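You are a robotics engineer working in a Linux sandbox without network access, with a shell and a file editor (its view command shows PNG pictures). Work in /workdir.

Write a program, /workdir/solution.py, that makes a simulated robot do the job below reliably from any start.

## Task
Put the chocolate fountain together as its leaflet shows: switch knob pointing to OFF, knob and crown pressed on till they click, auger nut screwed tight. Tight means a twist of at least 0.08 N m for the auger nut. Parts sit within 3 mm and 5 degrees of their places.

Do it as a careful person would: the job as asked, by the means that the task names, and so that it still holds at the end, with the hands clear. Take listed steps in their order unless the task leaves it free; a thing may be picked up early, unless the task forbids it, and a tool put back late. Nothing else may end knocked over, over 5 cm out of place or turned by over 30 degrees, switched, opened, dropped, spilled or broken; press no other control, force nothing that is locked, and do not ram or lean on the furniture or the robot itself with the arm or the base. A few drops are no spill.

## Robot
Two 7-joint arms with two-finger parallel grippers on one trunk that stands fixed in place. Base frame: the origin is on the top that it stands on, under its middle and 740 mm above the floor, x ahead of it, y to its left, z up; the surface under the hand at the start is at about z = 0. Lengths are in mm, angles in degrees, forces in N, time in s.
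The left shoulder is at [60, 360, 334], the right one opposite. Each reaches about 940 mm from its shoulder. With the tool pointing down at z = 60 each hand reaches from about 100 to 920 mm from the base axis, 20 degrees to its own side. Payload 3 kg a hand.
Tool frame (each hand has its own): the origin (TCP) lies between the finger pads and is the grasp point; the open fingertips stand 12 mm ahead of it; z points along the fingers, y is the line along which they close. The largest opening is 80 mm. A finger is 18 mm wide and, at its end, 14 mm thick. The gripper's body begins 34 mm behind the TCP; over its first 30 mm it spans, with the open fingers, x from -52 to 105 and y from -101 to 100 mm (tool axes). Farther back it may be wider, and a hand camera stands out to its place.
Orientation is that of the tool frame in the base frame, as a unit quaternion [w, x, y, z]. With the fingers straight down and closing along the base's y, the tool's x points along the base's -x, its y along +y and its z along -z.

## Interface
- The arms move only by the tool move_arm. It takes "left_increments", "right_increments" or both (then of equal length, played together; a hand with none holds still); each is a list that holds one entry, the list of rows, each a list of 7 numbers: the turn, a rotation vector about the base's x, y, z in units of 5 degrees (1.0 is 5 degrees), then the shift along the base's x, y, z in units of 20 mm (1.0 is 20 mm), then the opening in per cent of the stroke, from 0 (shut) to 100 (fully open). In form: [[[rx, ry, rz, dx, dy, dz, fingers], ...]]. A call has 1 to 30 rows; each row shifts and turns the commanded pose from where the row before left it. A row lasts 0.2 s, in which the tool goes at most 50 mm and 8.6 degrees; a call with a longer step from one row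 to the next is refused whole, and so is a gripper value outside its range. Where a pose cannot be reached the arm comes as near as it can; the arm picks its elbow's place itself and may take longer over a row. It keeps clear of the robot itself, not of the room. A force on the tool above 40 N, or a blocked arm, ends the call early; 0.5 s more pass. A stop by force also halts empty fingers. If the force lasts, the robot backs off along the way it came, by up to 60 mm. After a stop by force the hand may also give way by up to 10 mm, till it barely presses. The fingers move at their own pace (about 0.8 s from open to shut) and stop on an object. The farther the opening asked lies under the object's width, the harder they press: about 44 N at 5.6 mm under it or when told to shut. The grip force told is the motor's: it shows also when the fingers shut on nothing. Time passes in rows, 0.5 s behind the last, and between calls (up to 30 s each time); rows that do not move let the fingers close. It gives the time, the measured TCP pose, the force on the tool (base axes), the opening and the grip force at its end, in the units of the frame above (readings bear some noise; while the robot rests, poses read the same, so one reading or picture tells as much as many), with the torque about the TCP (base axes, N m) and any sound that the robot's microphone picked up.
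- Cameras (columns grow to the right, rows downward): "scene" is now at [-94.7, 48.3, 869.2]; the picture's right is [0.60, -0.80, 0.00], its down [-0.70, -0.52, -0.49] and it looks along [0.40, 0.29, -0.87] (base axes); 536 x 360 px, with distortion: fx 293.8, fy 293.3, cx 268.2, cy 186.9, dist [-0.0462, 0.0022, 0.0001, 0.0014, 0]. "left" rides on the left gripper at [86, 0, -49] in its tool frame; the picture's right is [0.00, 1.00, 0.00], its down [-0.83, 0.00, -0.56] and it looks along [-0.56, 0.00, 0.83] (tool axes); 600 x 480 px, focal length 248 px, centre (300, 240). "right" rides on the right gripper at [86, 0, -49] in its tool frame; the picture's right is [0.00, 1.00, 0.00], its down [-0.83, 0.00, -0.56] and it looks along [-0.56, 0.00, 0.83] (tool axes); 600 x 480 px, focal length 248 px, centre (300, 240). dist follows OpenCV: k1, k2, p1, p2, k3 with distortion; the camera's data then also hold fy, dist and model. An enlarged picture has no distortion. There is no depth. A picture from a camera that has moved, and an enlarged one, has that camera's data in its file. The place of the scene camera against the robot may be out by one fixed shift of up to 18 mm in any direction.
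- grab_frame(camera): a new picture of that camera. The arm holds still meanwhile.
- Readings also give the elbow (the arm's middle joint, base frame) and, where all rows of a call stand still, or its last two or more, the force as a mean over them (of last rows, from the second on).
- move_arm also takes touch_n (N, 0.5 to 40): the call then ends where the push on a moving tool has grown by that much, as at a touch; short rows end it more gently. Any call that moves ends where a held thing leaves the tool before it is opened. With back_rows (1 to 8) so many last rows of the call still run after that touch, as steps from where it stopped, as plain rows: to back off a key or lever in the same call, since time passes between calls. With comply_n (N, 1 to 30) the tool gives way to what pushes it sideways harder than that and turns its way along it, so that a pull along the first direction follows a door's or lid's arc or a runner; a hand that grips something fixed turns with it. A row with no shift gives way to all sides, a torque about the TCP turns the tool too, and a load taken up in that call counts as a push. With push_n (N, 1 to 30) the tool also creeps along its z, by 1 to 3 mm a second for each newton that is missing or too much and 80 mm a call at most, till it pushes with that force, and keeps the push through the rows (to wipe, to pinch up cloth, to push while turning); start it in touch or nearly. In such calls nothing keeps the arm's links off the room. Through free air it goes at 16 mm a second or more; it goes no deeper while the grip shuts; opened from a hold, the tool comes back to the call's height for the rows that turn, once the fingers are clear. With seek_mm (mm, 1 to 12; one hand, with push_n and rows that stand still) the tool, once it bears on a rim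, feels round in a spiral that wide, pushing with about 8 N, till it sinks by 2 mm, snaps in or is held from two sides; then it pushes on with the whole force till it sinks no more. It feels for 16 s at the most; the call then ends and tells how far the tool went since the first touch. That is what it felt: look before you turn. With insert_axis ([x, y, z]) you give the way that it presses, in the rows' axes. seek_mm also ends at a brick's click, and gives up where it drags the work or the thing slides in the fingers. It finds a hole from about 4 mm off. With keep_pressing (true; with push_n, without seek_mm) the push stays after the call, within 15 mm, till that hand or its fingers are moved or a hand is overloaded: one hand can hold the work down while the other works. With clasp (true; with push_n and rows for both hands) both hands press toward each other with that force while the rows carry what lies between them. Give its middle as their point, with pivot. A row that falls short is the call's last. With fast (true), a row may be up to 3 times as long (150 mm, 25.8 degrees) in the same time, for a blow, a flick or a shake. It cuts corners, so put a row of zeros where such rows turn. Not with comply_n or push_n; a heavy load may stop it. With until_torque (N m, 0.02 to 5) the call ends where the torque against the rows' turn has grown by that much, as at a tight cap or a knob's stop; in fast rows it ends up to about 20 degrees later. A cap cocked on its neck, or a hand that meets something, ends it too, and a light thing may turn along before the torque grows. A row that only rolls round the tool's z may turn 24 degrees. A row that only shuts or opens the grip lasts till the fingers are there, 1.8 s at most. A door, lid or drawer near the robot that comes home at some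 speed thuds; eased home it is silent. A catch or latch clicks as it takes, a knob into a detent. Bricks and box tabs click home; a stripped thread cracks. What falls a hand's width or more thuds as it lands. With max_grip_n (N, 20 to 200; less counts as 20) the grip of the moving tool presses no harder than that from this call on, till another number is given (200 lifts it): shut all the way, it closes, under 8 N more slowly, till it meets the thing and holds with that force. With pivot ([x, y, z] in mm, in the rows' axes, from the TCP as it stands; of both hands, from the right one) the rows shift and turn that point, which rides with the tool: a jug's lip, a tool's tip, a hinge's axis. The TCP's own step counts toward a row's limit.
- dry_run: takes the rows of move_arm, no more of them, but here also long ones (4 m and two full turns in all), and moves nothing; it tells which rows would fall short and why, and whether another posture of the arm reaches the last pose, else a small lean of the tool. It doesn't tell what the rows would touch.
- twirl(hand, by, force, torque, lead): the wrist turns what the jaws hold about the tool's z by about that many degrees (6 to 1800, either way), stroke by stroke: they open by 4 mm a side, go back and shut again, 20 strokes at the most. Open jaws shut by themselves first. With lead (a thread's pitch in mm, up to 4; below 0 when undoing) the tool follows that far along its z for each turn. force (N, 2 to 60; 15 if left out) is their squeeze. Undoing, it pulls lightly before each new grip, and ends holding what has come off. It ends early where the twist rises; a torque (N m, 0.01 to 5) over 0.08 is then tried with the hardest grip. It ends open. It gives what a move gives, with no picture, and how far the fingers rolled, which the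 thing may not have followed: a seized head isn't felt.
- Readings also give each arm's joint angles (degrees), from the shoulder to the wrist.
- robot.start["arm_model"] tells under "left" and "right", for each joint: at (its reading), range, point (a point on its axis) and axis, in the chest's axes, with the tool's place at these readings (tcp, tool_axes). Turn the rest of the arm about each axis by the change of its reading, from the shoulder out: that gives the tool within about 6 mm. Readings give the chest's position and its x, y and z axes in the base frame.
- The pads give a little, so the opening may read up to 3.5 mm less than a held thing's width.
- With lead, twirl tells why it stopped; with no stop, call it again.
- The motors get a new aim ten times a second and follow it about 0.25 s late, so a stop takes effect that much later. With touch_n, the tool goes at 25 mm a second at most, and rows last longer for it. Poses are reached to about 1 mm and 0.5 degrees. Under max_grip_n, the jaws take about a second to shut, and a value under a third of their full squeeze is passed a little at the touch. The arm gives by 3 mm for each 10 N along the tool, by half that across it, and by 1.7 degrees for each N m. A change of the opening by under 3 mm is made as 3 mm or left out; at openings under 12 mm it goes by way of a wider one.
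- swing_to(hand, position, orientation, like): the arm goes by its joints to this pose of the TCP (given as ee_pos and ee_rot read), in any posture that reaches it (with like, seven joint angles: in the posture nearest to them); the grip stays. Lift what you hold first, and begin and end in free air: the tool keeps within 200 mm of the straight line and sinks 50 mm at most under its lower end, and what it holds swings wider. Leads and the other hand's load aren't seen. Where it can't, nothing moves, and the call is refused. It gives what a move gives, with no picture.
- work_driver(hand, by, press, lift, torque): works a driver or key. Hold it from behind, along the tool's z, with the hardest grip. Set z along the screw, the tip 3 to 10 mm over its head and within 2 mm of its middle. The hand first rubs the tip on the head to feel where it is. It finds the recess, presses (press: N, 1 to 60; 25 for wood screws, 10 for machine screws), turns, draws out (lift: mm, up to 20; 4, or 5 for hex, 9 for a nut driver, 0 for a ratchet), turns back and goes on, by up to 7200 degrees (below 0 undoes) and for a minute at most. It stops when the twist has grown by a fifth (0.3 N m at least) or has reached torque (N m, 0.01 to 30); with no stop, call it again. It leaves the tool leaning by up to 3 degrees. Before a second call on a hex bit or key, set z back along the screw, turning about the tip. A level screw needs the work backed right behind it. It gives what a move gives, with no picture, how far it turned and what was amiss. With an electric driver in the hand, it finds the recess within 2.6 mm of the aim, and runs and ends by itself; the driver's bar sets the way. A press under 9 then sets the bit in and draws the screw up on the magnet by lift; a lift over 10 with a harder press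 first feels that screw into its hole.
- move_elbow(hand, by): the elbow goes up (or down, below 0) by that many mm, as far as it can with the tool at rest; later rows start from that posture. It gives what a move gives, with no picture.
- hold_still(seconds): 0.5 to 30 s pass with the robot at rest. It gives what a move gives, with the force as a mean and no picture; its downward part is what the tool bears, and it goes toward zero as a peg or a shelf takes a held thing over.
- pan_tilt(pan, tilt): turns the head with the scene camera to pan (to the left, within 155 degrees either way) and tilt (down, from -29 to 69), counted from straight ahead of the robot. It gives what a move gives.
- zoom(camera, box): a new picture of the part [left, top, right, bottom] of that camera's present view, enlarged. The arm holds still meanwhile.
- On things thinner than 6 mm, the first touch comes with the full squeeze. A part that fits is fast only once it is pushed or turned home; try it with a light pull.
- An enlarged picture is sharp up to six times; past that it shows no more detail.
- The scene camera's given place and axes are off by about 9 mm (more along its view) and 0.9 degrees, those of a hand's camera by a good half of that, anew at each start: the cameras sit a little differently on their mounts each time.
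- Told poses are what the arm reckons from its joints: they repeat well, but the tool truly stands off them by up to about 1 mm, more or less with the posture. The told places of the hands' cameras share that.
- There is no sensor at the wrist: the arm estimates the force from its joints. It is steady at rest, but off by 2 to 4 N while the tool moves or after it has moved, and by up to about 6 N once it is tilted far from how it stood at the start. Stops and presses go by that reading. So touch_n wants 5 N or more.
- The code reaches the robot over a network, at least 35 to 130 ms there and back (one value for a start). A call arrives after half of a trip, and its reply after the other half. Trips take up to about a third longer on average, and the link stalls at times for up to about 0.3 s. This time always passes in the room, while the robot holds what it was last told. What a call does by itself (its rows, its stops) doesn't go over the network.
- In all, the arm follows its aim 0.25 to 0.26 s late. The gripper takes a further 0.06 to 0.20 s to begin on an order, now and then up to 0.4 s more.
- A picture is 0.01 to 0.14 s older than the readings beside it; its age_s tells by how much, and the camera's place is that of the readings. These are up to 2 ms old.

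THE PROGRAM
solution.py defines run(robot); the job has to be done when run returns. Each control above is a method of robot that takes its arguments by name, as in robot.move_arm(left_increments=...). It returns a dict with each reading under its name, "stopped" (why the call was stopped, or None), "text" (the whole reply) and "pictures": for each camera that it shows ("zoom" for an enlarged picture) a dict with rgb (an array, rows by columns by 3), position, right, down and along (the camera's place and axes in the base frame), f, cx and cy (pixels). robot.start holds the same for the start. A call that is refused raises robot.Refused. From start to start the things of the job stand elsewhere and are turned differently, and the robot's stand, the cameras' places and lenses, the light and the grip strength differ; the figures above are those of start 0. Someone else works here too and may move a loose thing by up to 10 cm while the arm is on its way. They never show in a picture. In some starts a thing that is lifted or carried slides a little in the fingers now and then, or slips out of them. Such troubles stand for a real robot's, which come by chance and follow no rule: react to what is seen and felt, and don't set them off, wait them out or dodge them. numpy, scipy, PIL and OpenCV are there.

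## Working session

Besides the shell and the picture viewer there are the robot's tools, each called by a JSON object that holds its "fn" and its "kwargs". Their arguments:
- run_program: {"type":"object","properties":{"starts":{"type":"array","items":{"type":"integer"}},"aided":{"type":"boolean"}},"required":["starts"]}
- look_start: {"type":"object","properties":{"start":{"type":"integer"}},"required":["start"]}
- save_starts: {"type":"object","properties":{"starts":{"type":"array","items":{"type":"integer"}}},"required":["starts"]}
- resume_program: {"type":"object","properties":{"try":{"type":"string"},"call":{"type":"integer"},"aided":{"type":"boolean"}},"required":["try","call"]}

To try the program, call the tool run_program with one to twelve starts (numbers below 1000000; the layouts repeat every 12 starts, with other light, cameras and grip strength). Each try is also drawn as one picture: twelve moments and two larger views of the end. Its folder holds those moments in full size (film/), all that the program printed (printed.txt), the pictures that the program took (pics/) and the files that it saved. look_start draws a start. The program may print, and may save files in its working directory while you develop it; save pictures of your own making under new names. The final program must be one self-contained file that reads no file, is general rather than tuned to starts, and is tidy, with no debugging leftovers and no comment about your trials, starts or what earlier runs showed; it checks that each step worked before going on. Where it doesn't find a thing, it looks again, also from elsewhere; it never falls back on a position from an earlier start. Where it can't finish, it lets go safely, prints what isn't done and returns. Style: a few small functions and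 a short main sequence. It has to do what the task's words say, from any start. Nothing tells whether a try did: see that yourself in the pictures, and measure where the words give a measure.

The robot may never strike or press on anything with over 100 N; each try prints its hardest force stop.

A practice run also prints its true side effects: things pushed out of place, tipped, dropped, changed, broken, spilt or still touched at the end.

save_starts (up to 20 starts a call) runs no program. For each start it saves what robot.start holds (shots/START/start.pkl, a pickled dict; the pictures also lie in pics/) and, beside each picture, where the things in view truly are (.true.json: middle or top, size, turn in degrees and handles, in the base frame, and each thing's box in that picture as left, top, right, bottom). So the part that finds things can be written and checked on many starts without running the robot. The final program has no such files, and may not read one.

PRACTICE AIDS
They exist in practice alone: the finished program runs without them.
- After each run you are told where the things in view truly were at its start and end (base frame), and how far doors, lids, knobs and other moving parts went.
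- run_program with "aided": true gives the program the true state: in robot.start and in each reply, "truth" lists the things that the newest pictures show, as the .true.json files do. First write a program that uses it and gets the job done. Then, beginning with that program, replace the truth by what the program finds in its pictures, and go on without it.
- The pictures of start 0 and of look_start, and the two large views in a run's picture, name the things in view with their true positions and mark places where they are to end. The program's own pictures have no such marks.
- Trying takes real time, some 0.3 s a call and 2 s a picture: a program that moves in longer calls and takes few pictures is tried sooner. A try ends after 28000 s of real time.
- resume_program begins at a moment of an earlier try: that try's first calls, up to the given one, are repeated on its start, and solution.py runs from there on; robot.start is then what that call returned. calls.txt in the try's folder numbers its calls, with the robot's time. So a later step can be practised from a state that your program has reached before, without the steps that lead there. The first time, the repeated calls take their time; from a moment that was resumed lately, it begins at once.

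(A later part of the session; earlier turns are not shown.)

```bash
cd /workdir; head -c 29000 src/5_job.py
```

```text
# ---------------------------------------------------------------- finding the parts

PARKING = {'left': shift(200, 780, 350) @ pointing_down(60), 'right': shift(400, -260, 400) @ pointing_down(0)}
LOOKOUTS = [shift(325, y, 325) @ pointing_down(0, -20) for y in (270, 480, 720)]
SLIDES = [5, 1.5, 7, 4, 14, 8], [6, 2, 13, 6, 14, 25]      # how far a part may slide in the fingers: a little, a lot
SPOTS = np.array(list(product(np.arange(-20, 490, 4.), np.arange(50, 1000, 4.), [0.])))


class Cell:
    """The robot, where the parts are known to be, and which of them are mounted."""

    def __init__(self, robot):
        self.robot, self.rng = robot, np.random.default_rng(0)
        self.left, self.right = Arm(robot, 'left'), Arm(robot, 'right')
        self.where, self.mounted, self.fastened = {}, list(FIXED), set()
        self.views, self.before = [], []        # the latest survey, and the first one of this step

    def room(self, ignore=()):
        """For each of the SPOTS, how far it is from the leaflets and the known parts."""
        return np.min([LEAFLETS[0] - SPOTS[:, 0]]
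                      + [norm(SPOTS[:, :2] - apply(pose, np.array([[x, y, 0]]))[:, :2], axis=1) - outer
                         for part, pose in self.where.items() if part not in ignore
                         for x, y, _, _, outer, *_ in part.solids], 0)

    def place_base(self, pose):
        self.where.update({part: pose @ shift(*part.seat) for part in FIXED})

    def seat(self, part):
        """Where a part belongs."""
        return upright(self.where[part.onto], part.seat[2])

    def threaded(self, part):
        """Whether a loose part is somewhere on the way down to its seat."""
        return part.onto is not None and norm((self.where[part] - self.seat(part))[:2, 3]) < 15

    def lowered(self, part):
        """Whether a loose part is on its seat, or so near it that it may be pressed, screwed or tapped home."""
        rise = self.where[part][2, 3] - part.seat[2]
        return self.threaded(part) and abs(rise) < (25 if part in TIERS else part.snug + 2.5)

    def others(self, part):
        return {other: pose for other, pose in self.where.items() if other is not part}

    def scene(self, arm):
        """Everything that may hide an edge from this arm's camera."""
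        return {**self.where, arm.part: arm.pose @ arm.held} if arm.part else self.where


def park(cell, arm):
    if norm((arm.pose - PARKING[arm.side])[:3, 3]) > 5:
        reach(cell, arm, [[PARKING[arm.side]]])


def overlook(cell, arm, point, heading):
    """Bring the hand to a point or above it, as upright as it can, heading that far from straight outward."""
    outward = shift(*point) @ turn(z=np.degrees(np.arctan2(*(point - arm.points[0])[1::-1])))
    ways = list(product((0, 40, 80, 130), (0, 12, 24, 36, 48), (0, -30, 30, -60, 60)))
    reach(cell, arm, [[outward @ shift(z=z) @ turn(y=lean) @ pointing_down(heading + angle)] for z, lean, angle in ways],
          bias=np.abs(ways) @ [2, 3, 2])


def locate(cell, part, z=0.):
    """Find a standing part in the survey pictures; None if they do not show it."""
    spots = SPOTS[cell.room() > 0.6 * part.radius] + [0, 0, z]
    scores = scan(cell.views, part, spots)
    merit = [0.3, 0.7] @ np.sort(scores, 0)[-2:]
    best = merit.argmax()
    if merit[best] < 0.45:
        return None
    return fit([cell.views[scores[:, best].argmax()]], part, shift(*spots[best]), [4, 4, 0, 0, 0, 180],
               [2, 2, 0, 0, 0], cell.where)[0]


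def survey(cell, spread=0.):
    """Look over the table and note what stands on it; `spread` varies the places to look from."""
    arm, views = cell.left, {}
    for index in (0, 1, 2) if arm.pose[1, 3] < 480 else (2, 1, 0):
        aside = shift(*spread * cell.rng.uniform([0, -70, 0], [60, 70, 70]))
        reach(cell, arm, [[aside @ LOOKOUTS[index] @ turn(z=spread * cell.rng.uniform(-25, 25))]])
        views[index] = look(arm)
    known, cell.where, cell.views = cell.where, {}, [views[index] for index in range(3)]
    shown = BASIN if BASIN in cell.mounted else BASE
    pose = locate(cell, shown, shown.seat[2])
    if pose is None or shown in known and norm((pose - known[shown])[:2, 3]) < 15:
        cell.where = {part: known[part] for part in cell.mounted if part in known}
    elif shown is BASE:
        cell.where = {part: pose @ shift(*part.seat) for part in cell.mounted}
    else:
        cell.where = {part: shift(*(pose - known[BASIN])[:2, 3]) @ known[part] for part in cell.mounted}
    for part in (BASIN, LARGE, MEDIUM, SMALL, TOWER, STAND, CROWN, NUT, KNOB):
        if part not in cell.mounted and (pose := locate(cell, part)) is not None:
            cell.where[part] = pose
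    if AUGER not in cell.mounted and STAND in cell.where:
        cell.where[AUGER] = cell.where[STAND] @ shift(z=12)


def newcomers(cell, part):
    """The places where the survey shows the most change since the step began."""
    points = np.concatenate([SPOTS + [0, 0, z] for z in range(12, 230, 8)])
    votes = []
    for old, new in zip(cell.before, cell.views):
        change = norm(np.array([new.tints - old.tints, new.tints]) * [0.35, 1.2, 1.2], axis=3).min(0).clip(0, 0.25)
        change = cv2.GaussianBlur(cv2.erode(change, np.ones((3, 3))), (0, 0), 0.35 * part.size)
        pixels = new.project(points)
        votes.append(sample(change, pixels[:, None])[:, 0] * new.inside(pixels))
    merit = [0.1, 0.6, 0.3] @ np.sort(votes, 0) * (1 - points[:, 2] / 600)
    for _ in range(5):
        best = points[merit.argmax()]
        yield best
        merit[norm(points - best, axis=1) < 1.5 * part.size + 25] = 0


def rummage(cell, arm, part, hints):
    """Look closely, at these poses and wherever something has changed, for a part that may lie any way up."""
    middle, best, needed = shift(z=part.height / 2), None, 0.62
    for point in [*((pose @ middle)[:3, 3] for pose in hints if pose is not None), *newcomers(cell, part)]:
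        views = []
        for heading in -90, 90:
            with suppress(OutOfReach):
                overlook(cell, arm, point + [0, 0, 50 + part.size], heading)
                views.append(look(arm, part, shift(*point) @ inv(middle), part.size))
        if views:
            pose, share = any_way_up(views, part, point, cell.others(part))
            if share > needed:
                best, needed = pose, share
            if share > 0.72:
                break
    cell.where.pop(part, None)
    if best is not None:
        cell.where[part] = upright(best, best[2, 3]) if tilt_of(best) < 3 else best


def find(cell, arm, part):
    """Survey the table for a part; after a mishap, or if it does not show, search on."""
    last = cell.where.get(part)
    arm.fingers(80)
    survey(cell)
    if cell.before and part is not BASE:
        rummage(cell, arm, part, [last, cell.where.get(part)])
    cell.before = cell.before or cell.views
    for _ in range(2):
        if part not in cell.where:
            survey(cell, 1)
    if part not in cell.where:
        raise Stuck(f'the {part.name} is not to be seen')


def examine(cell, arm, part, ranges, leeway=(2, 2, 1, 0, 0)):
    """Measure a part's pose in an enlarged picture."""
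    view = look(arm, part, cell.where[part], max(ranges[:3]) + 2)
    pose, share = fit([view], part, cell.where[part], ranges, leeway, cell.scene(arm))
    if share < 0.6:
        raise Stuck(f'the {part.name} is not where it was expected')
    cell.where[part] = pose
    return view


def calibrate(cell, arm):
    """Find how the camera truly sits on the hand: seen from all sides, the base must come out at one place."""
    start, sightings = cell.where[BASE][:3, 3].copy(), []
    for height, heading in (110, -90), (110, 90), (230, 90), (230, -90):
        overlook(cell, arm, start + [0, 0, height], heading)
        view = examine(cell, arm, BASE, [25, 25, 20, 0, 0, 15], (9, 9, 9, 0, 0))
        sightings.append((view.told, inv(view.camera) @ cell.where[BASE]))

    def scatter(values):
        places = [(told @ nudges(values[:6]) @ local)[:3, 3] - [*values[6:], 0] for told, local in sightings]
        return np.r_[np.ravel(places), values[:3] / 60, values[3:6] / 3]

    result = least_squares(scatter, [0] * 6 + [*start[:2]])
    if np.abs(result.fun).max() > 2:
        raise Stuck('the base moved while the camera was being calibrated')
    arm.correction = nudges(result.x[:6])
    mean = np.mean([told @ arm.correction @ local for told, local in sightings], 0)
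    cell.place_base(shift(*result.x[6:]) @ turn(z=yaw_of(mean)))


# ---------------------------------------------------------------- handling

@dataclass
class Grips:
    holds: np.ndarray       # poses of the tool in the part's frame
    costs: np.ndarray
    width: float            # of the part between the fingers


def approach(part, pose, grip):
    """The tool clear of the part, above it if it stands and else drawn back, and the tool at this grip."""
    tool = pose @ grip
    if tilt_of(pose) < 5 and tilt_of(grip) > 120:
        return [shift(z=part.height - part.grip_z + 37) @ tool, tool]
    return [tool @ shift(z=-45), tool]


def lowest(cell, part, held):
    """The tool's pose with the part on its seat, or as near to it as the auger's tip lets the palm come."""
    tool = cell.seat(part) @ inv(held)
    if AUGER in cell.mounted:
        tool[2, 3] = max(tool[2, 3], cell.where[AUGER][2, 3] + AUGER.height + 2 - PALM)
    return tool


def feeds(cell, part, held):
    """For each way that the part fits: the tool drawn aside to see the seat, above the seat, and on it."""
    chains = []
    for angle in np.arange(0, 360, part.period or 30):
        above = shift(z=part.travel + 12) @ cell.seat(part) @ turn(z=angle) @ inv(held)
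        aside = shift(*-(part.radius + 12) * (part is not BASIN) * above[:2, 0], 25) @ above
        chains.append([aside, above, shift(z=3) @ lowest(cell, part, held @ turn(z=-angle))])
    return chains


def beneath(cell, part):
    return [other for other in cell.mounted if other.seat[:2] == part.seat[:2]]


def ring(part, lean):
    """Grips from all round a standing part, in its frame, with the hand leaning that far from its axis."""
    return [shift(z=part.grip_z) @ pointing_down(heading, -lean) @ shift(z=-lean / 11)
            for heading in range(0, 360, 60 if part is BASIN else 6 if lean > 40 else 15)]


def mounting_grips(cell, arm, part):
    """The grips by which the arm can mount a part, and what each costs."""
    holds, costs = [], []
    for lean in (lean for lean in (0, 8, 19, 31) if lean <= part.lean):
        grips = ring(part, lean)
        groups = [feeds(cell, part, inv(grip)) for grip in (grips if part.period else grips[:1])]
        holds += grips
        costs += [*np.full(len(grips), 1.5 * lean) + 2 * least_costs(cell, arm, groups, [part, *beneath(cell, part)])]
    return Grips(np.array(holds)[np.isfinite(costs)], np.array(costs)[np.isfinite(costs)], part.width)


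def moving_grips(part):
    """The grips by which a standing part may be moved."""
    leans = (0, 8) if part is BASIN else (0, 8, 19, 31, 41, 48, 55)
    holds, costs = zip(*((grip, 1.5 * lean) for lean in leans for grip in ring(part, lean)))
    return Grips(np.array(holds), np.array(costs), part.width)


def rescuing_grips(part, pose, handle):
    """The grips from above on one handle of a part that lies anyhow; best those by which it can be stood up."""
    uphill = np.degrees(np.arctan2(pose[2, 1], pose[2, 0]))
    tools = pose @ handle.holds(uphill + np.arange(0, 360, 18), np.arange(-180, 180, 7.5))
    tools = tools[tools[:, 2, 2] < -0.3]
    tips = np.array(list(product((-9, 9), (-handle.width / 2 - 20, handle.width / 2 + 20), [12])))
    lifts = np.maximum(0, 2 - apply(tools, tips)[..., 2].min(1))
    tools[:, 2, 3] += lifts
    holds, hand = inv(pose) @ tools, np.r_[HAND, finger_balls(handle.width + 12)]
    balls = apply(holds, hand[:, :3])
    free = (part.distances(np.eye(4), balls).min(2) > hand[:, 3]).all(1) & (lifts < 8)
    heights = np.dstack([balls[..., 2], norm(balls[..., :2], axis=2)]) @ polar(1, part.steady) - hand[:, 3]
    stands = heights[:, :len(HAND)].min(1) > 10
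    costs = 1.5 * np.degrees(np.arccos(-holds[:, 2, 2].clip(-1, 1))) + 150 * ~stands + 5 * lifts
    return Grips(holds[free], costs[free], handle.width)


def hover(cell, arm, part, grips):
    """Bring the open hand over a part and, if it stands, look closely; returns the grip that the hand is set for."""
    arm.fingers(grips.width + 12)
    z = cell.where[part][2, 3]
    for turned in (15,) if part is BASE else (180, 15) if part.period else (0,):
        chains = [approach(part, cell.where[part], grip) for grip in grips.holds]
        grip = grips.holds[reach(cell, arm, chains, [part], grips.costs)]
        if tilt_of(cell.where[part]) > 1:
            break
        examine(cell, arm, part, [10, 10, 0, 0, 0, turned])
        cell.where[part][2, 3] = z
    return grip


def grasp(cell, arm, part, grips):
    """Grip a part in the best of these ways."""
    grip = hover(cell, arm, part, grips)
    clear, tool = approach(part, cell.where[part], grip)
    arm.move(clear)
    if arm.move(tool, speed=25, touch_n=7)['stopped']:
        if norm(difference(arm.pose, tool)[0]) > 5:
            raise Stuck(f'the fingers met something beside the {part.name}')
        arm.move(arm.aim @ shift(z=-1), speed=10)
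    arm.fingers(0)
    least = grips.width - 4.5 if tilt_of(cell.where[part]) < 30 else 0.8        # a fallen part may swing round
    if not least < arm.gap < grips.width + 2.5:
        raise Stuck(f'the fingers did not close on the {part.name}')
    arm.part, arm.held, arm.clicked = part, inv(arm.aim) @ cell.where[part], False


def pick(cell, arm, part, grips):
    """Grip a part and lift it free."""
    grasp(cell, arm, part, grips)
    rise, pose = part.height - part.grip_z + 37, cell.where[part]
    if cell.threaded(part):
        rise = part.seat[2] + part.travel + 20 - pose[2, 3]
    elif BASIN in cell.mounted and norm((pose - cell.where[BASIN])[:2, 3]) < BASIN.radius + part.radius:
        rise = max(rise, BASIN.seat[2] + BASIN.height + 15 + (resting(part, pose) - pose)[2, 3])
    del cell.where[part]
    arm.move(*[shift(z=rise) @ arm.aim] * 2, speed=40)


def pick_anyhow(cell, arm, part):
    """Pick a part up by the first of its handles that the hand can get at, if there is one."""
    pose = cell.where[part]
    choices = [moving_grips(part)] * int(tilt_of(pose) < 30)
    for grips in choices + [rescuing_grips(part, pose, handle) for handle in part.handles]:
        with suppress(OutOfReach):
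            pick(cell, arm, part, grips)
            break
    if arm.part and tilt_of(pose) > 30:
        with suppress(Stuck):
            check_hold(arm)


def rake(cell, arm, part):
    """Push a part that the hand cannot get at toward open table, with the fingers shut."""
    rims, room = apply(cell.where[part], part.rims), cell.room([part])
    merit = np.minimum(room, 140) - 0.5 * np.maximum(0, 330 - norm(SPOTS[:, :2] - arm.points[0, :2], axis=1))
    middle, strokes, costs = rims.mean(0), [], []
    for angle, length in product(range(0, 360, 15), (50, 110)):
        way = turn(z=angle)[:3, 0]
        swept = rims + np.linspace(15, length, 6)[:, None, None] * way
        if gaps_to(cell.others(part), swept).min() > 1 and swept[-1, :, 0].max() < max(LEAFLETS[0], *rims[:, 0]):
            start = shift(*(middle - (np.max((middle - rims) @ way) + 21) * way)[:2], 17)
            strokes += [[shift(*step * way) @ start @ pointing_down(heading, lean) for step in (0, length / 2, length + 8)]
                        for heading, lean in product(range(0, 360, 30), (15, 0, -20, -40))]
            costs += [-4 * merit[norm(SPOTS - middle - length * way, axis=1).argmin()]] * 48
    arm.fingers(0)
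    costs += least_costs(cell, arm, [[stroke[1:]] for stroke in strokes], [part])
    start, _, end = strokes[reach(cell, arm, [[shift(z=60) @ start, start] for start, *_ in strokes], bias=costs)]
    if not arm.move(start, speed=25, touch_n=7)['stopped']:
        arm.move(end, speed=25, touch_n=12)
    cell.where[part] = shift(*(arm.pose - start)[:2, 3]) @ cell.where[part]
    arm.move(shift(z=60) @ arm.aim, speed=50)


def swings(arm):
    """The ways that the held part may have swung round: about the pads, and flat onto a wall between them."""
    walls = [handle for handle in arm.part.handles if handle.radius and abs(handle.width - arm.gap) < 8]
    helds = inv(walls[0].holds([0], [0])) if walls else [arm.held]
    helds = [turn(y=angle) @ held for held in helds for angle in range(-180, 180, 20)]
    return [held for held in helds if apply(held, arm.part.rims)[:, 2].min() > -PALM - 15]


def check_hold(arm):
    """Measure how the part sits in the fingers."""
    def measured(held, ranges):
        return fit([view], part, view.tool @ held, ranges, [2, 1, 2, 1, 3], {}, inv(held))

    part = arm.part
    view = look(arm, part, arm.pose @ arm.held, 8)
    near, far = (measured(arm.held, ranges) for ranges in SLIDES)
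    pose, share = far if far[1] > near[1] + 0.04 else near
    if share < 0.66:
        view = look(arm)
        pose, share = max((measured(held, [8, 5, 10, 10, 14, 10]) for held in swings(arm)),
                          key=lambda found: found[1] * min(40, len(view.outline(part, found[0], part.edges, {})[0])))
    if share < 0.66:
        raise Stuck(f'the {part.name} is not to be seen in the fingers')
    arm.held = inv(view.tool) @ pose


def release(cell, arm):
    """Open the fingers and draw them up."""
    part, arm.part = arm.part, None
    cell.where[part] = arm.pose @ arm.held
    arm.fingers(min(80, arm.gap + 13))
    arm.move(approach(part, arm.aim @ arm.held, inv(arm.held))[0], speed=50)


def free_spots(cell, arm, part):
    """Some bare places on the table with room for the part and the hand, the handiest first."""
    bare = np.min([view.off_tint(SPOTS, part.radius + 8, 0, 0, 0, 0).max(1) for view in cell.views], 0) < 0.3
    room = np.minimum(cell.room(), SPOTS[:, 1] - NEIGHBOUR[0] - 100) - part.radius
    own, builder = (norm(SPOTS[:, :2] - each.points[0, :2], axis=1) for each in (arm, cell.left))
    merit = np.minimum(room, 50) - 0.1 * np.abs(builder - 420) - 0.3 * np.maximum(0, 320 - builder)
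    merit -= 0.5 * np.maximum(0, SPOTS[:, 0] - BRINK)
    spots, open_ = [], bare & (room > 10) & (builder > 150 + part.radius) & (own < 820)
    while open_.any() and len(spots) < 12:
        spots.append(SPOTS[open_][merit[open_].argmax()])
        open_ &= norm(SPOTS - spots[-1], axis=1) > 45
    return spots


def set_down(cell, arm, tilts):
    """Put the held part on a free spot where it can be gripped well, at the first of these tilts that will do."""
    part, grip, lying = arm.part, inv(arm.held), tilts[0] > 45
    places = [shift(*spot) @ turn(z=angle) for spot in free_spots(cell, arm, part) for angle in range(0, 360, 30)]
    axis = np.cross(grip[:3, 2], [0, 0, -1])
    tipped = [resting(part, turn(*tilt * axis / (norm(axis) + 1e-9))) for tilt in tilts]
    rest = tipped[0] if lying else np.eye(4)
    later = rescuing_grips(part, rest, part.handles[0]) if lying else mounting_grips(cell, cell.left, part)
    some = np.argsort(later.costs)[::len(later.costs) // 25 + 1]
    groups = [[[tool] for tool in place @ rest @ later.holds[some]] for place in places]
    costs = least_costs(cell, cell.left, groups, [part], np.tile(later.costs[some], len(places))).clip(0, 800)
    costs = np.repeat(costs.reshape(-1, 12).min(1), 12) if part.period < 360 and not lying else costs
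    poses = [shift(z=3) @ place @ pose for pose in tipped for place in places]
    chains = [[shift(z=40) @ pose @ grip, *approach(part, pose, grip)[::-1]] for pose in poses]
    index = reach(cell, arm, chains, bias=np.add.outer(20 * np.array(tilts), costs + np.arange(len(places)) / 2).ravel())
    if not arm.move(shift(z=9) @ chains[index][1], speed=25, touch_n=8)['stopped']:
        arm.move(shift(z=-6) @ chains[index][1], speed=8, touch_n=6)
    release(cell, arm)
    cell.where[part] = shift(z=-3) @ poses[index]


def hand_over(cell, giver, taker):
    """Turn the held part's top toward the other hand and let that take it."""
    part, grips = giver.part, moving_grips(giver.part)
    stages = [shift(x, y, 350) @ turn(z=heading) @ turn(y=tilt)
              for x, y, heading, tilt in product((320, 420), (0, 100), (-120, -90, -60), (60, 75, 90, 105))]
    costs = least_costs(cell, taker, [[[tool] for tool in stage @ ring(part, 8)[::2]] for stage in stages])
    tools = np.array([stage @ turn(z=angle) @ inv(giver.held) for stage in stages for angle in range(0, 360, 20)])
    reach(cell, giver, [[tool, tool @ shift(z=-60)] for tool in tools], bias=np.repeat(2 * costs, 18) + 80 * tools[:, 2, 2])
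    check_hold(giver)
    cell.where[part] = giver.pose @ giver.held
    try:
        grasp(cell, taker, part, grips)
    except Stuck:
        taker.fingers(part.width + 12)
        taker.move(taker.aim @ shift(z=-45), speed=40)
        raise
    finally:
        del cell.where[part]
    giver.part = None
    giver.fingers(giver.gap + 10)
    giver.move(giver.aim @ shift(z=-60), speed=40)
    park(cell, giver)
    check_hold(taker)


def stand(cell, arm):
    """Stand the held part on the table, as upright as the hand can get it, so that it rights itself."""
    tilts = tilt_of(turn(x=180) @ arm.held) - np.array([90, 75, 63, 58, 54, 48, 40, 25, 20])
    set_down(cell, arm, [0, *tilts[(tilts > 0) & (tilts < arm.part.steady)]])


def lay_down(cell, arm):
    """Lower the held part onto a free spot till it touches, however it hangs in the fingers."""
    tools = [shift(*spot[:2], 14) @ pointing_down(heading)
             for spot in free_spots(cell, arm, arm.part) for heading in range(0, 360, 30)]
    index = reach(cell, arm, [[shift(z=2 * arm.part.size + 20) @ tool] for tool in tools], bias=np.arange(len(tools)) / 2)
    arm.move(tools[index], speed=25, touch_n=6)
    release(cell, arm)


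def empty_hands(cell):
    """Put down what is held: standing if that can be done, else on its side, by way of the other hand, or anyhow."""
    left, right = cell.left, cell.right
    if left.part:
        with suppress(OutOfReach):
            stand(cell, left)
    if left.part in (AUGER, TOWER, NUT):
        with suppress(OutOfReach):
            set_down(cell, left, [90, 100])
    if left.part:
        with suppress(Stuck):
            hand_over(cell, left, right)
    if right.part:
        with suppress(OutOfReach):
            stand(cell, right)
    if right.part:
        lay_down(cell, right)
    park(cell, right)
    if left.part:
        lay_down(cell, left)


def fetch(cell, arm, part):
    """Get a part into the hand; one that cannot be gripped fit for mounting is first put down in a better way."""
    grips = mounting_grips(cell, arm, part)
    for _ in range(5):
        with suppress(OutOfReach):
            return pick(cell, arm, part, grips)
        pick_anyhow(cell, arm, part)
        if raked := not arm.part:
            rake(cell, arm, part)
        empty_hands(cell)
        if raked or part not in cell.where or tilt_of(cell.where[part]) > 1:
            find(cell, arm, part)
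    raise OutOfReach(f'the hand cannot get a good grip on the {part.name}')


def make_room(cell, arm):
    """Slide the base outward if it stands too near the arm for an upright hand."""
    start = cell.where[BASE][:3, 3]
    reach_out = norm(SPOTS[:, :2] - arm.points[0, :2], axis=1)
    if norm(start[:2] - arm.points[0, :2]) > 315:
        return
    crowding = 5 * np.maximum(0, 335 - reach_out) + 3 * np.maximum(0, 95 - cell.room(FIXED))
    slide = shift(*SPOTS[np.argmin(norm(SPOTS - start, axis=1) + crowding)] - start)
    grips = moving_grips(BASE)
    grips.costs += least_costs(cell, arm, [[[slide @ tool]] for tool in cell.where[BASE] @ grips.holds], FIXED)
    grasp(cell, arm, BASE, grips)
    arm.move(slide @ arm.aim, speed=25)
    release(cell, arm)
    calibrate(cell, arm)


# ---------------------------------------------------------------- mounting

def align(arm, pose):
    """Go to a pose, and correct it till the readings put the held part's foot where it should be."""
    for _ in range(4):
        arm.move(pose, pose, speed=30)
        if norm(((arm.pose - pose) @ arm.held)[:2, 3]) < 0.45:
            break


def lower(arm, goal):
    """Go gently down to this pose, feeling for the way in if something is met; tells whether it got there."""
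    arm.move(shift(z=-2) @ goal, speed=14, touch_n=12)
    if arm.pose[2, 3] > goal[2, 3]:
        arm.move(arm.aim, arm.aim, push_n=9, seek_mm=2, insert_axis=[0, 0, -1])
        arm.aim = arm.pose
        arm.move(shift(*(arm.pose - goal)[:2, 3], -2) @ goal, speed=14, touch_n=12)
    return arm.pose[2, 3] < goal[2, 3]


def feed(cell, arm):
    """Line the held part up with its seat and lower it till it is free no more; tells whether it went on."""
    part = arm.part
    check_hold(arm)
    index = reach(cell, arm, feeds(cell, part, arm.held), beneath(cell, part))
    if part is not BASIN:       # which hides its seat
        examine(cell, arm, part.onto, [6, 6, 0, 0, 0, 15 * (part is TOWER)], (2, 2, part.onto.radius > 20, 0, 0))
    arm.move(*[feeds(cell, part, arm.held)[index][1]] * 2, speed=60)
    check_hold(arm)
    if part is NUT and (tilt_of(turn(x=180) @ arm.held) > 3 or norm(arm.held[:2, 3]) > 2.5):
        raise Stuck('the auger nut is askew in the fingers')
    _, above, goal = feeds(cell, part, arm.held)[index]
    align(arm, shift(z=-9) @ above)
    if not (went_on := lower(arm, shift(z=part.snug) @ goal)):
        arm.move(above, speed=30)
    return went_on


def press(arm):
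    """Push the held part down till it clicks; tells whether it did."""
    start, rest = arm.aim, arm.force[2]
    while not arm.clicked and arm.force[2] - rest < 33 and arm.aim[2, 3] > start[2, 3] - 20:
        arm.move(shift(z=-1.2) @ arm.aim, speed=6)
    arm.move(shift(z=max(0, arm.force[2] - rest) / 3.3) @ arm.aim, speed=10)
    return arm.clicked


def screw(arm):
    """Turn the held nut down; tells whether it became tight."""
    arm.move(shift(z=-5) @ arm.aim, speed=4, touch_n=5)
    for _ in range(6):
        reply = arm.read(arm.robot.twirl(hand=arm.side, by=1800, force=20, torque=0.13, lead=1))
        arm.aim = arm.pose
        if 'twist' in (reply['stopped'] or ''):
            return True
    return False


def point(cell, arm):
    """Turn the held knob on its shaft till it points to OFF, which is away from the basin."""
    knob = arm.aim @ arm.held
    arm.move(knob @ turn(z=-yaw_of(inv(cell.seat(KNOB)) @ knob)) @ inv(arm.held), speed=15)


def fasten(cell, arm):
    """Press or screw the held part home if it needs that, and let go of it."""
    part = arm.part
    if part.snug and part not in cell.fastened and (screw if part is NUT else press)(arm):
        cell.fastened.add(part)
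    if part is KNOB:
        point(cell, arm)
    release(cell, arm)
    if part.snug and part not in cell.fastened:
        raise Stuck(f'the {part.name} is not fast')


def tap(cell, arm, part):
    """Free a tier that has jammed on the tower by a touch on the high side of its skirt."""
    high = np.degrees(np.arctan2(*-cell.where[part][1::-1, 2]))
    rise = cell.where[part][2, 3] - part.seat[2] + 0.8 * part.radius * np.sin(np.radians(tilt_of(cell.where[part])))
    ways = list(product(range(-60, 61, 20), (15, 30, 45), (0, 90, 180, 270)))
    ends = [shift(*cell.seat(part)[:3, 3]) @ turn(z=high + angle) @ shift(0.8 * part.radius, 0, 10) @ turn(y=lean)
            @ pointing_down(heading) @ shift(z=-15) for angle, lean, heading in ways]
    arm.fingers(0)
    index = reach(cell, arm, [[shift(z=rise + 20) @ end, end] for end in ends], [part], np.abs(ways) @ [2, 0, 0])
    start = arm.aim
    arm.move(ends[index], speed=15, touch_n=7)
    arm.move(start, speed=40)


def seated(cell, arm, part):
    """See whether the part sits on its seat."""
    seat = cell.seat(part)
    cell.where[part] = seat @ turn(z=yaw_of(cell.where[part]) - yaw_of(seat))
    ranges = [4, 4, 25, 12, 12, 0] if part in TIERS else [3, 3, 6, 0, 0, 10]
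    examine(cell, arm, part, ranges, (2, 2, 3, 0, 0) if part in cell.fastened else (2, 2, 3, 1, 1))
    offset, spin = difference(seat, cell.where[part])
    return norm(offset) < 2.7 and tilt_of(cell.where[part]) < 3 and (part is not KNOB or abs(spin[2]) < 4)


def verify(cell, arm, part):
    """Note the part as mounted once it is seen on its seat, if need be from other sides."""
    for heading in (None, 90, -90, 60, -60):
        if heading:
            arm.fingers(80)
            overlook(cell, arm, cell.seat(part)[:3, 3] + [0, 0, part.height + part.travel], heading)
        with suppress(Stuck):
            if seated(cell, arm, part):
                cell.where[part] = upright(cell.where[part], part.seat[2])
                return cell.mounted.append(part)
            if part in TIERS and heading:
          
```

```bash
cd /workdir; tail -c +29001 src/5_job.py
```

```text
      tap(cell, arm, part)
    raise Stuck(f'the {part.name} does not sit right')


def install(cell, arm, part):
    """Mount a part, going on from wherever it is; what is on its seat already is never pulled off."""
    empty_hands(cell)
    if part in cell.fastened:
        cell.where[part] = cell.seat(part)
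    else:
        find(cell, arm, part)
    if not cell.lowered(part):
        if part is BASIN:
            hover(cell, arm, BASE, moving_grips(BASE))
            cell.place_base(cell.where[BASE])
        fetch(cell, arm, part)
        if not any(feed(cell, arm) for _ in range(3)):
            raise Stuck(f'the {part.name} does not go on')
    elif part.snug:
        grasp(cell, arm, part, mounting_grips(cell, arm, part))
    if arm.part:
        fasten(cell, arm)
    verify(cell, arm, part)


def prepare(cell, arm, part):
    find(cell, arm, part)
    calibrate(cell, arm)
    make_room(cell, arm)


def persist(cell, step, part):
    """Do a step; after a mishap, get the hand clear and try again."""
    arm, cell.before = cell.left, []
    for tries_left in reversed(range(6)):
        try:
            return step(cell, arm, part)
        except (Stuck, cell.robot.Refused) as trouble:
            print(f'Trouble: {trouble}.')
            if not tries_left:
                raise
        if not arm.part:
            arm.fingers(max(arm.opening, min(80, arm.gap + 13)))
        arm.move(shift(z=30) @ arm.aim, speed=50)


def withdraw(cell):
    """Put down whatever is still held and get the hands clear."""
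    for arm in cell.right, cell.left:
        with suppress(Stuck, cell.robot.Refused):
            if arm.part:
                lay_down(cell, arm)
            park(cell, arm)


def run(robot):
    cell = Cell(robot)
    try:
        park(cell, cell.right)
        persist(cell, prepare, BASE)
        for part in STEPS:
            persist(cell, install, part)
    except (Stuck, robot.Refused):
        print('Not done:', ', '.join(part.name for part in STEPS if part not in cell.mounted))
    withdraw(cell)
```

```bash
cd /workdir; ls runs | tail -30; cat dev/log.sh; cat dev/x7.py; cat dev/x10.py; cat dev/dbg.py; cat dev/x12.py
```

```text
050_start102
050_start103
050_start92
050_start93
050_start94
050_start95
050_start96
050_start97
050_start98
050_start99
051_start104
051_start105
051_start106
051_start107
051_start108
051_start109
051_start110
051_start111
051_start112
051_start113
051_start114
051_start115
052_start116
052_start117
052_start118
052_start119
052_start120
052_start121
052_start122
052_start123
#!/bin/bash
# compact view of a run's prints
d=$(ls -d /workdir/runs/$1* | head -1)
cat $d/log.txt $d/printed.txt 2>/dev/null | grep -v "^left\|^right\|^chest\|^head" | grep -v "${2:-reach \[\|=== check}" | cut -c1-200


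_run, _Cell = run, Cell


def run(robot):
    global Cell
    cell = begin(robot)
    Cell = lambda robot: cell
    try:
        _run(robot)
    except Exception:
        traceback.print_exc()
    finish(cell)
    open('log.txt', 'w').write(''.join(LOG))
    sys.stdout.write(''.join(l for l in LOG if l.startswith(('Trouble', 'Not done', 't ')))[-600:])


import sys
LOG = []


def print(*a):
    LOG.append(' '.join(map(str, a)) + '\n')


# practice only: lets go of the load at a random point of a carry, to exercise the recovery
_move, DROPPED = Arm.move, set()


def move(self, *path, speed=120., **options):
    if not hasattr(self, 'dice'):
        self.dice = np.random.default_rng(int(REC.start['pictures']['left']['rgb'].sum()))
        self.first = FIRST[self.dice.integers(len(FIRST))]
    part = self.part
    if part in STEPS[self.first:] and part.name in WHICH and np.ndim(speed) == 1 and part not in DROPPED:
        relay = abs(180 - tilt_of(self.pose)) > part.lean + 3
        if not relay or self.dice.uniform() < 0.5:
            DROPPED.add(part)
            rows = self.rows(path, speed)
            k = int(self.dice.integers(1, min(11, len(rows) - 1)))
            rows = rows[:k] + [r[:6] + [(part.width + 10) / 0.8] for r in rows[k:k + 3]]
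            reply = self.read(self.robot.move_arm(left_increments=[rows]))
            print(f'INJECTED drop of {part.name} at row {k}: part near {(self.pose @ self.held)[:3, 3].round()} heard {reply.get("heard")}')
            self.aim, self.part, self.opening = self.pose, None, part.width + 10
            raise Stuck(f'the {part.name} slipped out of the fingers')
    return _move(self, *path, speed=speed, **options)


Arm.move = move
FIRST = [0, 1, 2, 3, 3, 4]
WHICH = [p.name for p in STEPS]


# ================================================================ development hooks
import pickle, time, traceback, os
np.set_printoptions(precision=2, suppress=True, linewidth=190)


class Rec:
    """Counts calls, remembers truth and picture metadata."""

    quiet = False

    def __init__(s, robot, n=0):
        s.real, s.n, s.start, s.Refused, s.T, s.meta, s.last, s.t = robot, n, robot.start, robot.Refused, {}, [], robot.start, 0
        s.note(robot.start)

    def note(s, rep):
        t = rep.get('truth') or []
        for thing in (t['things'] if isinstance(t, dict) else t):
            s.T[thing['name']] = thing
        s.t = rep.get('t', s.t)

    def __getattr__(s, name):
        def call(**kw):
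            try:
                rep = getattr(s.real, name)(**kw)
            except s.Refused as e:
                if not s.quiet: print(f'[{s.n}] {name} REFUSED {e}', np.round(kw.get('position', [])), np.round(kw.get('like', [])))
                raise
            s.n += 1
            s.note(rep)
            if name == 'dry_run' and 'short' in rep['text']:
                print(rep['text'][:400])
            if 'left_ee_pos' in rep:
                s.last = rep
            if rep.get('pictures'):
                s.meta.append(dict(n=s.n, side=kw.get('camera'), key=list(rep['pictures'])[0], truth=rep.get('truth'),
                                   gap={k: s.last[k + '_finger_gap'] for k in ('left', 'right')}))
            extra = {k: v for k, v in rep.items() if k not in s.start and k not in ('truth', 'pictures', 'taken')
                     and not any(w in k for w in ('mean force', 'joints allow', 'of its own', 'times', 'stops so far'))}
            if name != 'dry_run' and (rep.get('stopped') or extra or name == 'twirl'):
                extra = {k: v for k, v in extra.items() if not k.startswith('stopped')}
                print(f'[{s.n}] t={s.t} {name} stopped={str(rep.get("stopped")).replace("the force on the tool changed by as much as was asked", "TOUCH").split("; the commanded")[0]} z={rep.get("left_ee_pos")} F={rep.get("left_wrist_force")} gap={rep.get("left_finger_gap")} {extra}')
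            return rep
        return call


def true_pose(rec, part):
    t = rec.T[{'base': 'fountain base', 'basin': 'steel basin'}.get(part.name, part.name)]
    x, y, z = t['centre']
    if part is BASE:
        return shift(x, y) @ turn(z=t['yaw'] - 90) @ shift(-27.5)
    return shift(x, y, t['foot_top_z'][0]) @ turn(z=t['yaw'] - 90) @ shift(9. * (part is TOWER))


REC = None
_fit = fit
FITS = []


def fit(views, part, pose, ranges, leeway, scene, pivot=np.eye(4)):
    t0, view = time.time(), views[0]
    out, share = _fit(views, part, pose, ranges, leeway, scene, pivot)
    if QUIET: return out, share
    d, r = difference(pose, out)
    FITS.append(dict(k=len(REC.meta) - 1, part=part.name, pose=pose, out=out, ranges=ranges, leeway=leeway, pivot=pivot,
                     scene={p.name: v for p, v in scene.items()}, camera=view.camera, tool=view.tool, share=share))
    if view.focal > 249 or pivot[2, 2] < 0:
        inhand = pivot[2, 2] < 0
        h = inv(view.tool) @ out
        print(f'[{REC.n}] t={REC.t} fit#{len(FITS) - 1} {part.name}{" HELD" if inhand else ""} at {out[:3, 3]} yaw {yaw_of(out):.1f} tilt {tilt_of(out):.1f} '
              f'moved {d} {r} share {share:.2f} ({time.time() - t0:.1f}s)')
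    return out, share


_reach = reach


_route = route
GOAL = [None]
ALL_REACH = False


def route(cell, arm, goal):
    GOAL[0] = goal
    way = _route(cell, arm, goal)
    if way is None:
        print('   no route to', goal.round())
    return way


def reach(cell, arm, options, ignore=(), bias=0.):
    t0 = time.time()
    i = _reach(cell, arm, options, ignore, bias)
    d, r = difference(arm.aim, arm.pose)
    if len(options[0]) > 1 or ALL_REACH:
        print(f'[{REC.n}] t={REC.t} reach {arm.pose[:3, 3].round()} lean {180 - tilt_of(arm.pose):.0f} q {arm.joints.round()} plan-q {(GOAL[0] - arm.joints).round()} err {norm(d):.1f}/{norm(r):.1f} ({time.time() - t0:.1f}s)')
    return i


BY_NAME = {p.name: p for p in list(globals().values()) if isinstance(p, Part)}


def checkpoint(cell, tag):
    arms = {a.side: {k: (v.name if isinstance(v, Part) else v) for k, v in vars(a).items() if k != 'robot'} for a in (cell.left, cell.right)}
    start = {k: v for k, v in REC.start.items() if k != 'truth'}
    state = dict(arms=arms, where={p.name: v for p, v in cell.where.items()}, mounted=[p.name for p in cell.mounted],
                 views=[{k: (x.astype(np.float16) if getattr(x, 'ndim', 0) == 3 else x) for k, x in vars(v).items() if k not in ('distances', 'image')} | dict(image=np.zeros((480, 600), bool)) for v in cell.views], start=start, T=REC.T, n=REC.n)
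    pickle.dump(state, open(f'ck_{tag}.pkl', 'wb'))
    print(f'=== checkpoint {tag} after call {REC.n} t={REC.t}')


def begin(robot, path=None):
    global REC
    REC = Rec(robot)
    if path is None:
        return Cell(REC)
    state = pickle.load(open(path, 'rb'))
    REC.start, REC.T, REC.n = state['start'], state['T'], state['n']
    cell = Cell(REC)
    for a in (cell.left, cell.right):
        vars(a).update(state['arms'][a.side])
        a.part = BY_NAME.get(a.part)
    cell.where = {BY_NAME[k]: v for k, v in state['where'].items()}
    cell.mounted = [BY_NAME[k] for k in state['mounted']]
    for v in state['views']:
        view = View.__new__(View)
        vars(view).update({k: (x.astype(np.float32) if getattr(x, 'ndim', 0) == 3 else x) for k, x in v.items()})
        cell.views.append(view)
    return cell


def finish(cell):
    print('t', REC.t, 'calls', REC.n)
    pickle.dump(dict(meta=REC.meta, fits=FITS, searches=SEARCHES, mount={a.side: a.mount for a in (cell.left, cell.right)},
                     cal={a.side: a.correction for a in (cell.left, cell.right)}), open('meta.pkl', 'wb'))


def tell(part):
    t = REC.T.get({'base': 'fountain base', 'basin': 'steel basin'}.get(part.name, part.name))
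    if t: print('TRUE', part.name, t['centre'], t['foot_top_z'], 'yaw', t['yaw'], 'tilt', t['tilt'])


_feed = feed
CKS = True


def feed(cell, arm):
    if CKS: checkpoint(cell, arm.part.name.replace(' ', '_') + '_held')
    ok = _feed(cell, arm)
    print('   fed' if ok else 'Trouble: BLOCKED', arm.part.name, (arm.pose @ arm.held - cell.seat(arm.part))[:3, 3], arm.force)
    if CKS and arm.part in (CROWN, NUT): checkpoint(cell, arm.part.name.replace(' ', '_') + '_fed')
    return ok


_verify = verify


def verify(cell, arm, part):
    try:
        _verify(cell, arm, part)
    finally:
        tell(part)
    checkpoint(cell, part.name.replace(' ', '_') + '_done')


_find = find


def find(cell, arm, wanted):
    try:
        _find(cell, arm, wanted)
    finally:
        tell(wanted)
        print('   survey:', {p.name: cell.where[p][:2, 3].round().astype(int).tolist() for p in (BASE, wanted) if p in cell.where}, 'missing', [p.name for p in STEPS if p not in cell.where])


QUIET = False
_any, _new = any_way_up, newcomers
SEARCHES = []


def any_way_up(views, part, point, scene):
    global QUIET
    t0, QUIET = time.time(), True
    pose, share = _any(views, part, point, scene)
    QUIET = False
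    SEARCHES.append(dict(kind='close', k=len(REC.meta) - len(views), n=len(views), part=part.name, point=point, scene={p.name: v for p, v in scene.items()}, out=pose, share=share))
    print(f'[{REC.n}] t={REC.t} any_way_up {part.name} from {point} middle {(pose @ shift(z=part.height / 2))[:3, 3]} axis {pose[:3, 2]} tilt {tilt_of(pose):.0f} share {share:.2f} ({time.time() - t0:.0f}s)')
    tell(part)
    return pose, share


def newcomers(cell, part):
    SEARCHES.append(dict(kind='wide', k=len(REC.meta) - 3, before=[v.k for v in cell.before], now=[v.k for v in cell.views], part=part.name, scene={p.name: v for p, v in cell.where.items()}))
    tell(part)
    return _new(cell, part)


_look = look


def look(*a):
    view = _look(*a)
    view.k = len(REC.meta) - 1
    return view


def align(arm, pose):
    errors = []
    for _ in range(4):
        arm.move(pose, pose, speed=30)
        errors.append(round(float(norm(((arm.pose - pose) @ arm.held)[:2, 3])), 2))
        if errors[-1] < 0.45:
            break
    print('   align', arm.part.name, errors)


# resume harness: dev/resume.txt = "RUN part held|dropped steps"
import sys
LOG = []


def print(*a):
    LOG.append(' '.join(map(str, a)) + '\n')


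def run(robot):
    name, part, mode, steps = open('/workdir/dev/resume.txt').read().split()
    cell = begin(robot, f'/workdir/runs/{name}/ck_{part}_held.pkl')
    part, arm = BY_NAME[part.replace('_', ' ')], cell.left
    for a in cell.left, cell.right:
        a.read(robot.start); a.aim = a.pose
    before = cell.views
    for v in before: v.k = -1
    cell.fastened = {p for p in cell.mounted if p.snug}
    def step(cell, arm, part, first=[True]):
        cell.before = before
        if first and first.pop() and mode == 'held':
            if not any(feed(cell, arm) for _ in range(3)): raise Stuck('does not go on')
            fasten(cell, arm)
            return verify(cell, arm, part)
        install(cell, arm, part)
    try:
        if mode == 'dropped':
            arm.part = None; arm.fingers(80); arm.move(shift(z=30) @ arm.aim, speed=50)
        persist(cell, step, part)
        for later in STEPS[STEPS.index(part) + 1:][:int(steps)]:
            persist(cell, install, later)
        print('t ALL DONE')
    except Exception:
        traceback.print_exc()
    finish(cell)
    open('log.txt', 'w').write(''.join(LOG))
    sys.stdout.write(''.join(l[:190].rstrip() + '\n' for l in LOG if not any(w in l for w in ('plan-q', '=== check')))[-3500:])
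```

```bash
cd /workdir; dev/log.sh 052_start122 | grep -n -i "nut" | head -40
```

```text
261:TRUE auger nut [70.0, 469.0, 12.0] [0.0, 24.0] yaw -12.0 tilt 180
262:   survey: {'base': [385, 466], 'auger nut': [73, 470]} missing []
263:[844] t=1759.7 fit#268 auger nut at [ 69.36 468.97  -3.06] yaw 0.0 tilt 0.0 moved [-3.17 -0.77 -3.06] [0. 0. 0.] share 0.81 (0.1s)
264:Trouble: the fingers did not close on the auger nut.
265:TRUE auger nut [71.0, 470.0, 12.0] [0.0, 24.0] yaw -12.0 tilt 180
266:[865] t=1792.5 any_way_up auger nut from [208.  94.  12.] middle [213.8   81.85  11.62] axis [0.93 0.   0.36] tilt 69 share 0.38 (7s)
267:TRUE auger nut [71.0, 470.0, 12.0] [0.0, 24.0] yaw -12.0 tilt 180
268:[871] t=1810.1 any_way_up auger nut from [216. 134.  52.] middle [215.6  120.92  42.1 ] axis [ 0.94 -0.   -0.35] tilt 111 share 0.20 (8s)
269:TRUE auger nut [71.0, 470.0, 12.0] [0.0, 24.0] yaw -12.0 tilt 180
270:[879] t=1838.3 any_way_up auger nut from [220. 150.  92.] middle [224.74 133.72  76.69] axis [-0.89 -0.    0.46] tilt 63 share 0.09 (9s)
271:TRUE auger nut [71.0, 470.0, 12.0] [0.0, 24.0] yaw -12.0 tilt 180
272:[887] t=1867.0 any_way_up auger nut from [300. 118.  36.] middle [291.5  125.5   18.78] axis [-0.18 -0.91  0.37] tilt 68 share 0.37 (7s)
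273:TRUE auger nut [71.0, 470.0, 12.0] [0.0, 24.0] yaw -12.0 tilt 180
274:[894] t=1888.5 any_way_up auger nut from [304.  82.  12.] middle [292.4   71.31  10.49] axis [-0.05 -0.15  0.99] tilt 9 share 0.35 (9s)
275:TRUE auger nut [71.0, 470.0, 12.0] [0.0, 24.0] yaw -12.0 tilt 180
276:TRUE auger nut [71.0, 470.0, 12.0] [0.0, 24.0] yaw -12.0 tilt 180
277:   survey: {'base': [385, 466], 'auger nut': [74, 470]} missing []
278:[908] t=1915.1 fit#275 auger nut at [ 70.66 469.48  -3.01] yaw 0.0 tilt 0.0 moved [-3.2  -0.95 -3.01] [0. 0. 0.] share 0.82 (0.1s)
279:Trouble: the fingers did not close on the auger nut.
280:TRUE auger nut [72.0, 471.0, 12.0] [0.0, 24.0] yaw -12.0 tilt 180
281:[929] t=1948.3 any_way_up auger nut from [216.  62.  20.] middle [219.42  68.04   9.26] axis [0.04 0.05 1.  ] tilt 4 share 0.45 (11s)
282:TRUE auger nut [72.0, 471.0, 12.0] [0.0, 24.0] yaw -12.0 tilt 180
283:[937] t=1979.4 any_way_up auger nut from [220.  94.  52.] middle [219.86 108.96  41.27] axis [-0.9  -0.    0.44] tilt 64 share 0.18 (13s)
284:TRUE auger nut [72.0, 471.0, 12.0] [0.0, 24.0] yaw -12.0 tilt 180
285:[945] t=2011.8 any_way_up auger nut from [220. 130.  84.] middle [233.58 126.81  68.47] axis [-0.89  0.    0.45] tilt 63 share 0.23 (14s)
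286:TRUE auger nut [72.0, 471.0, 12.0] [0.0, 24.0] yaw -12.0 tilt 180
287:[952] t=2040.3 any_way_up auger nut from [436. 542. 124.] middle [420.98 540.41 109.77] axis [ 0.46  0.76 -0.47] tilt 118 share 0.35 (17s)
288:TRUE auger nut [72.0, 471.0, 12.0] [0.0, 24.0] yaw -12.0 tilt 180
289:[960] t=2076.7 any_way_up auger nut from [364. 490.  92.] middle [358.22 500.74  82.48] axis [ 0.62 -0.71  0.32] tilt 71 share 0.25 (8s)
290:TRUE auger nut [72.0, 471.0, 12.0] [0.0, 24.0] yaw -12.0 tilt 180
291:TRUE auger nut [72.0, 471.0, 12.0] [0.0, 24.0] yaw -12.0 tilt 180
292:   survey: {'base': [385, 466], 'auger nut': [428, 554]} missing []
294:TRUE auger nut [72.0, 471.0, 12.0] [0.0, 24.0] yaw -12.0 tilt 180
295:[993] t=2129.5 any_way_up auger nut from [428.  554.   11.5] middle [408.24 543.98  15.89] axis [-0.38 -0.86  0.35] tilt 70 share 0.43 (10s)
296:TRUE auger nut [72.0, 471.0, 12.0] [0.0, 24.0] yaw -12.0 tilt 180
297:[1001] t=2158.8 any_way_up auger nut from [212.  78.  28.] middle [218.11  68.9   14.19] axis [0.49 0.16 0.86] tilt 31 share 0.43 (10s)
298:TRUE auger nut [72.0, 471.0, 12.0] [0.0, 24.0] yaw -12.0 tilt 180
299:[1009] t=2188.4 any_way_up auger nut from [216. 110.  60.] middle [219.49 117.6   42.2 ] axis [-0.91 -0.    0.41] tilt 66 share 0.23 (12s)
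300:TRUE auger nut [72.0, 471.0, 12.0] [0.0, 24.0] yaw -12.0 tilt 180
301:[1017] t=2220.1 any_way_up auger nut from [220. 142.  92.] middle [225.25 127.06  82.93] axis [-0.9   0.    0.43] tilt 65 share 0.13 (11s)
```

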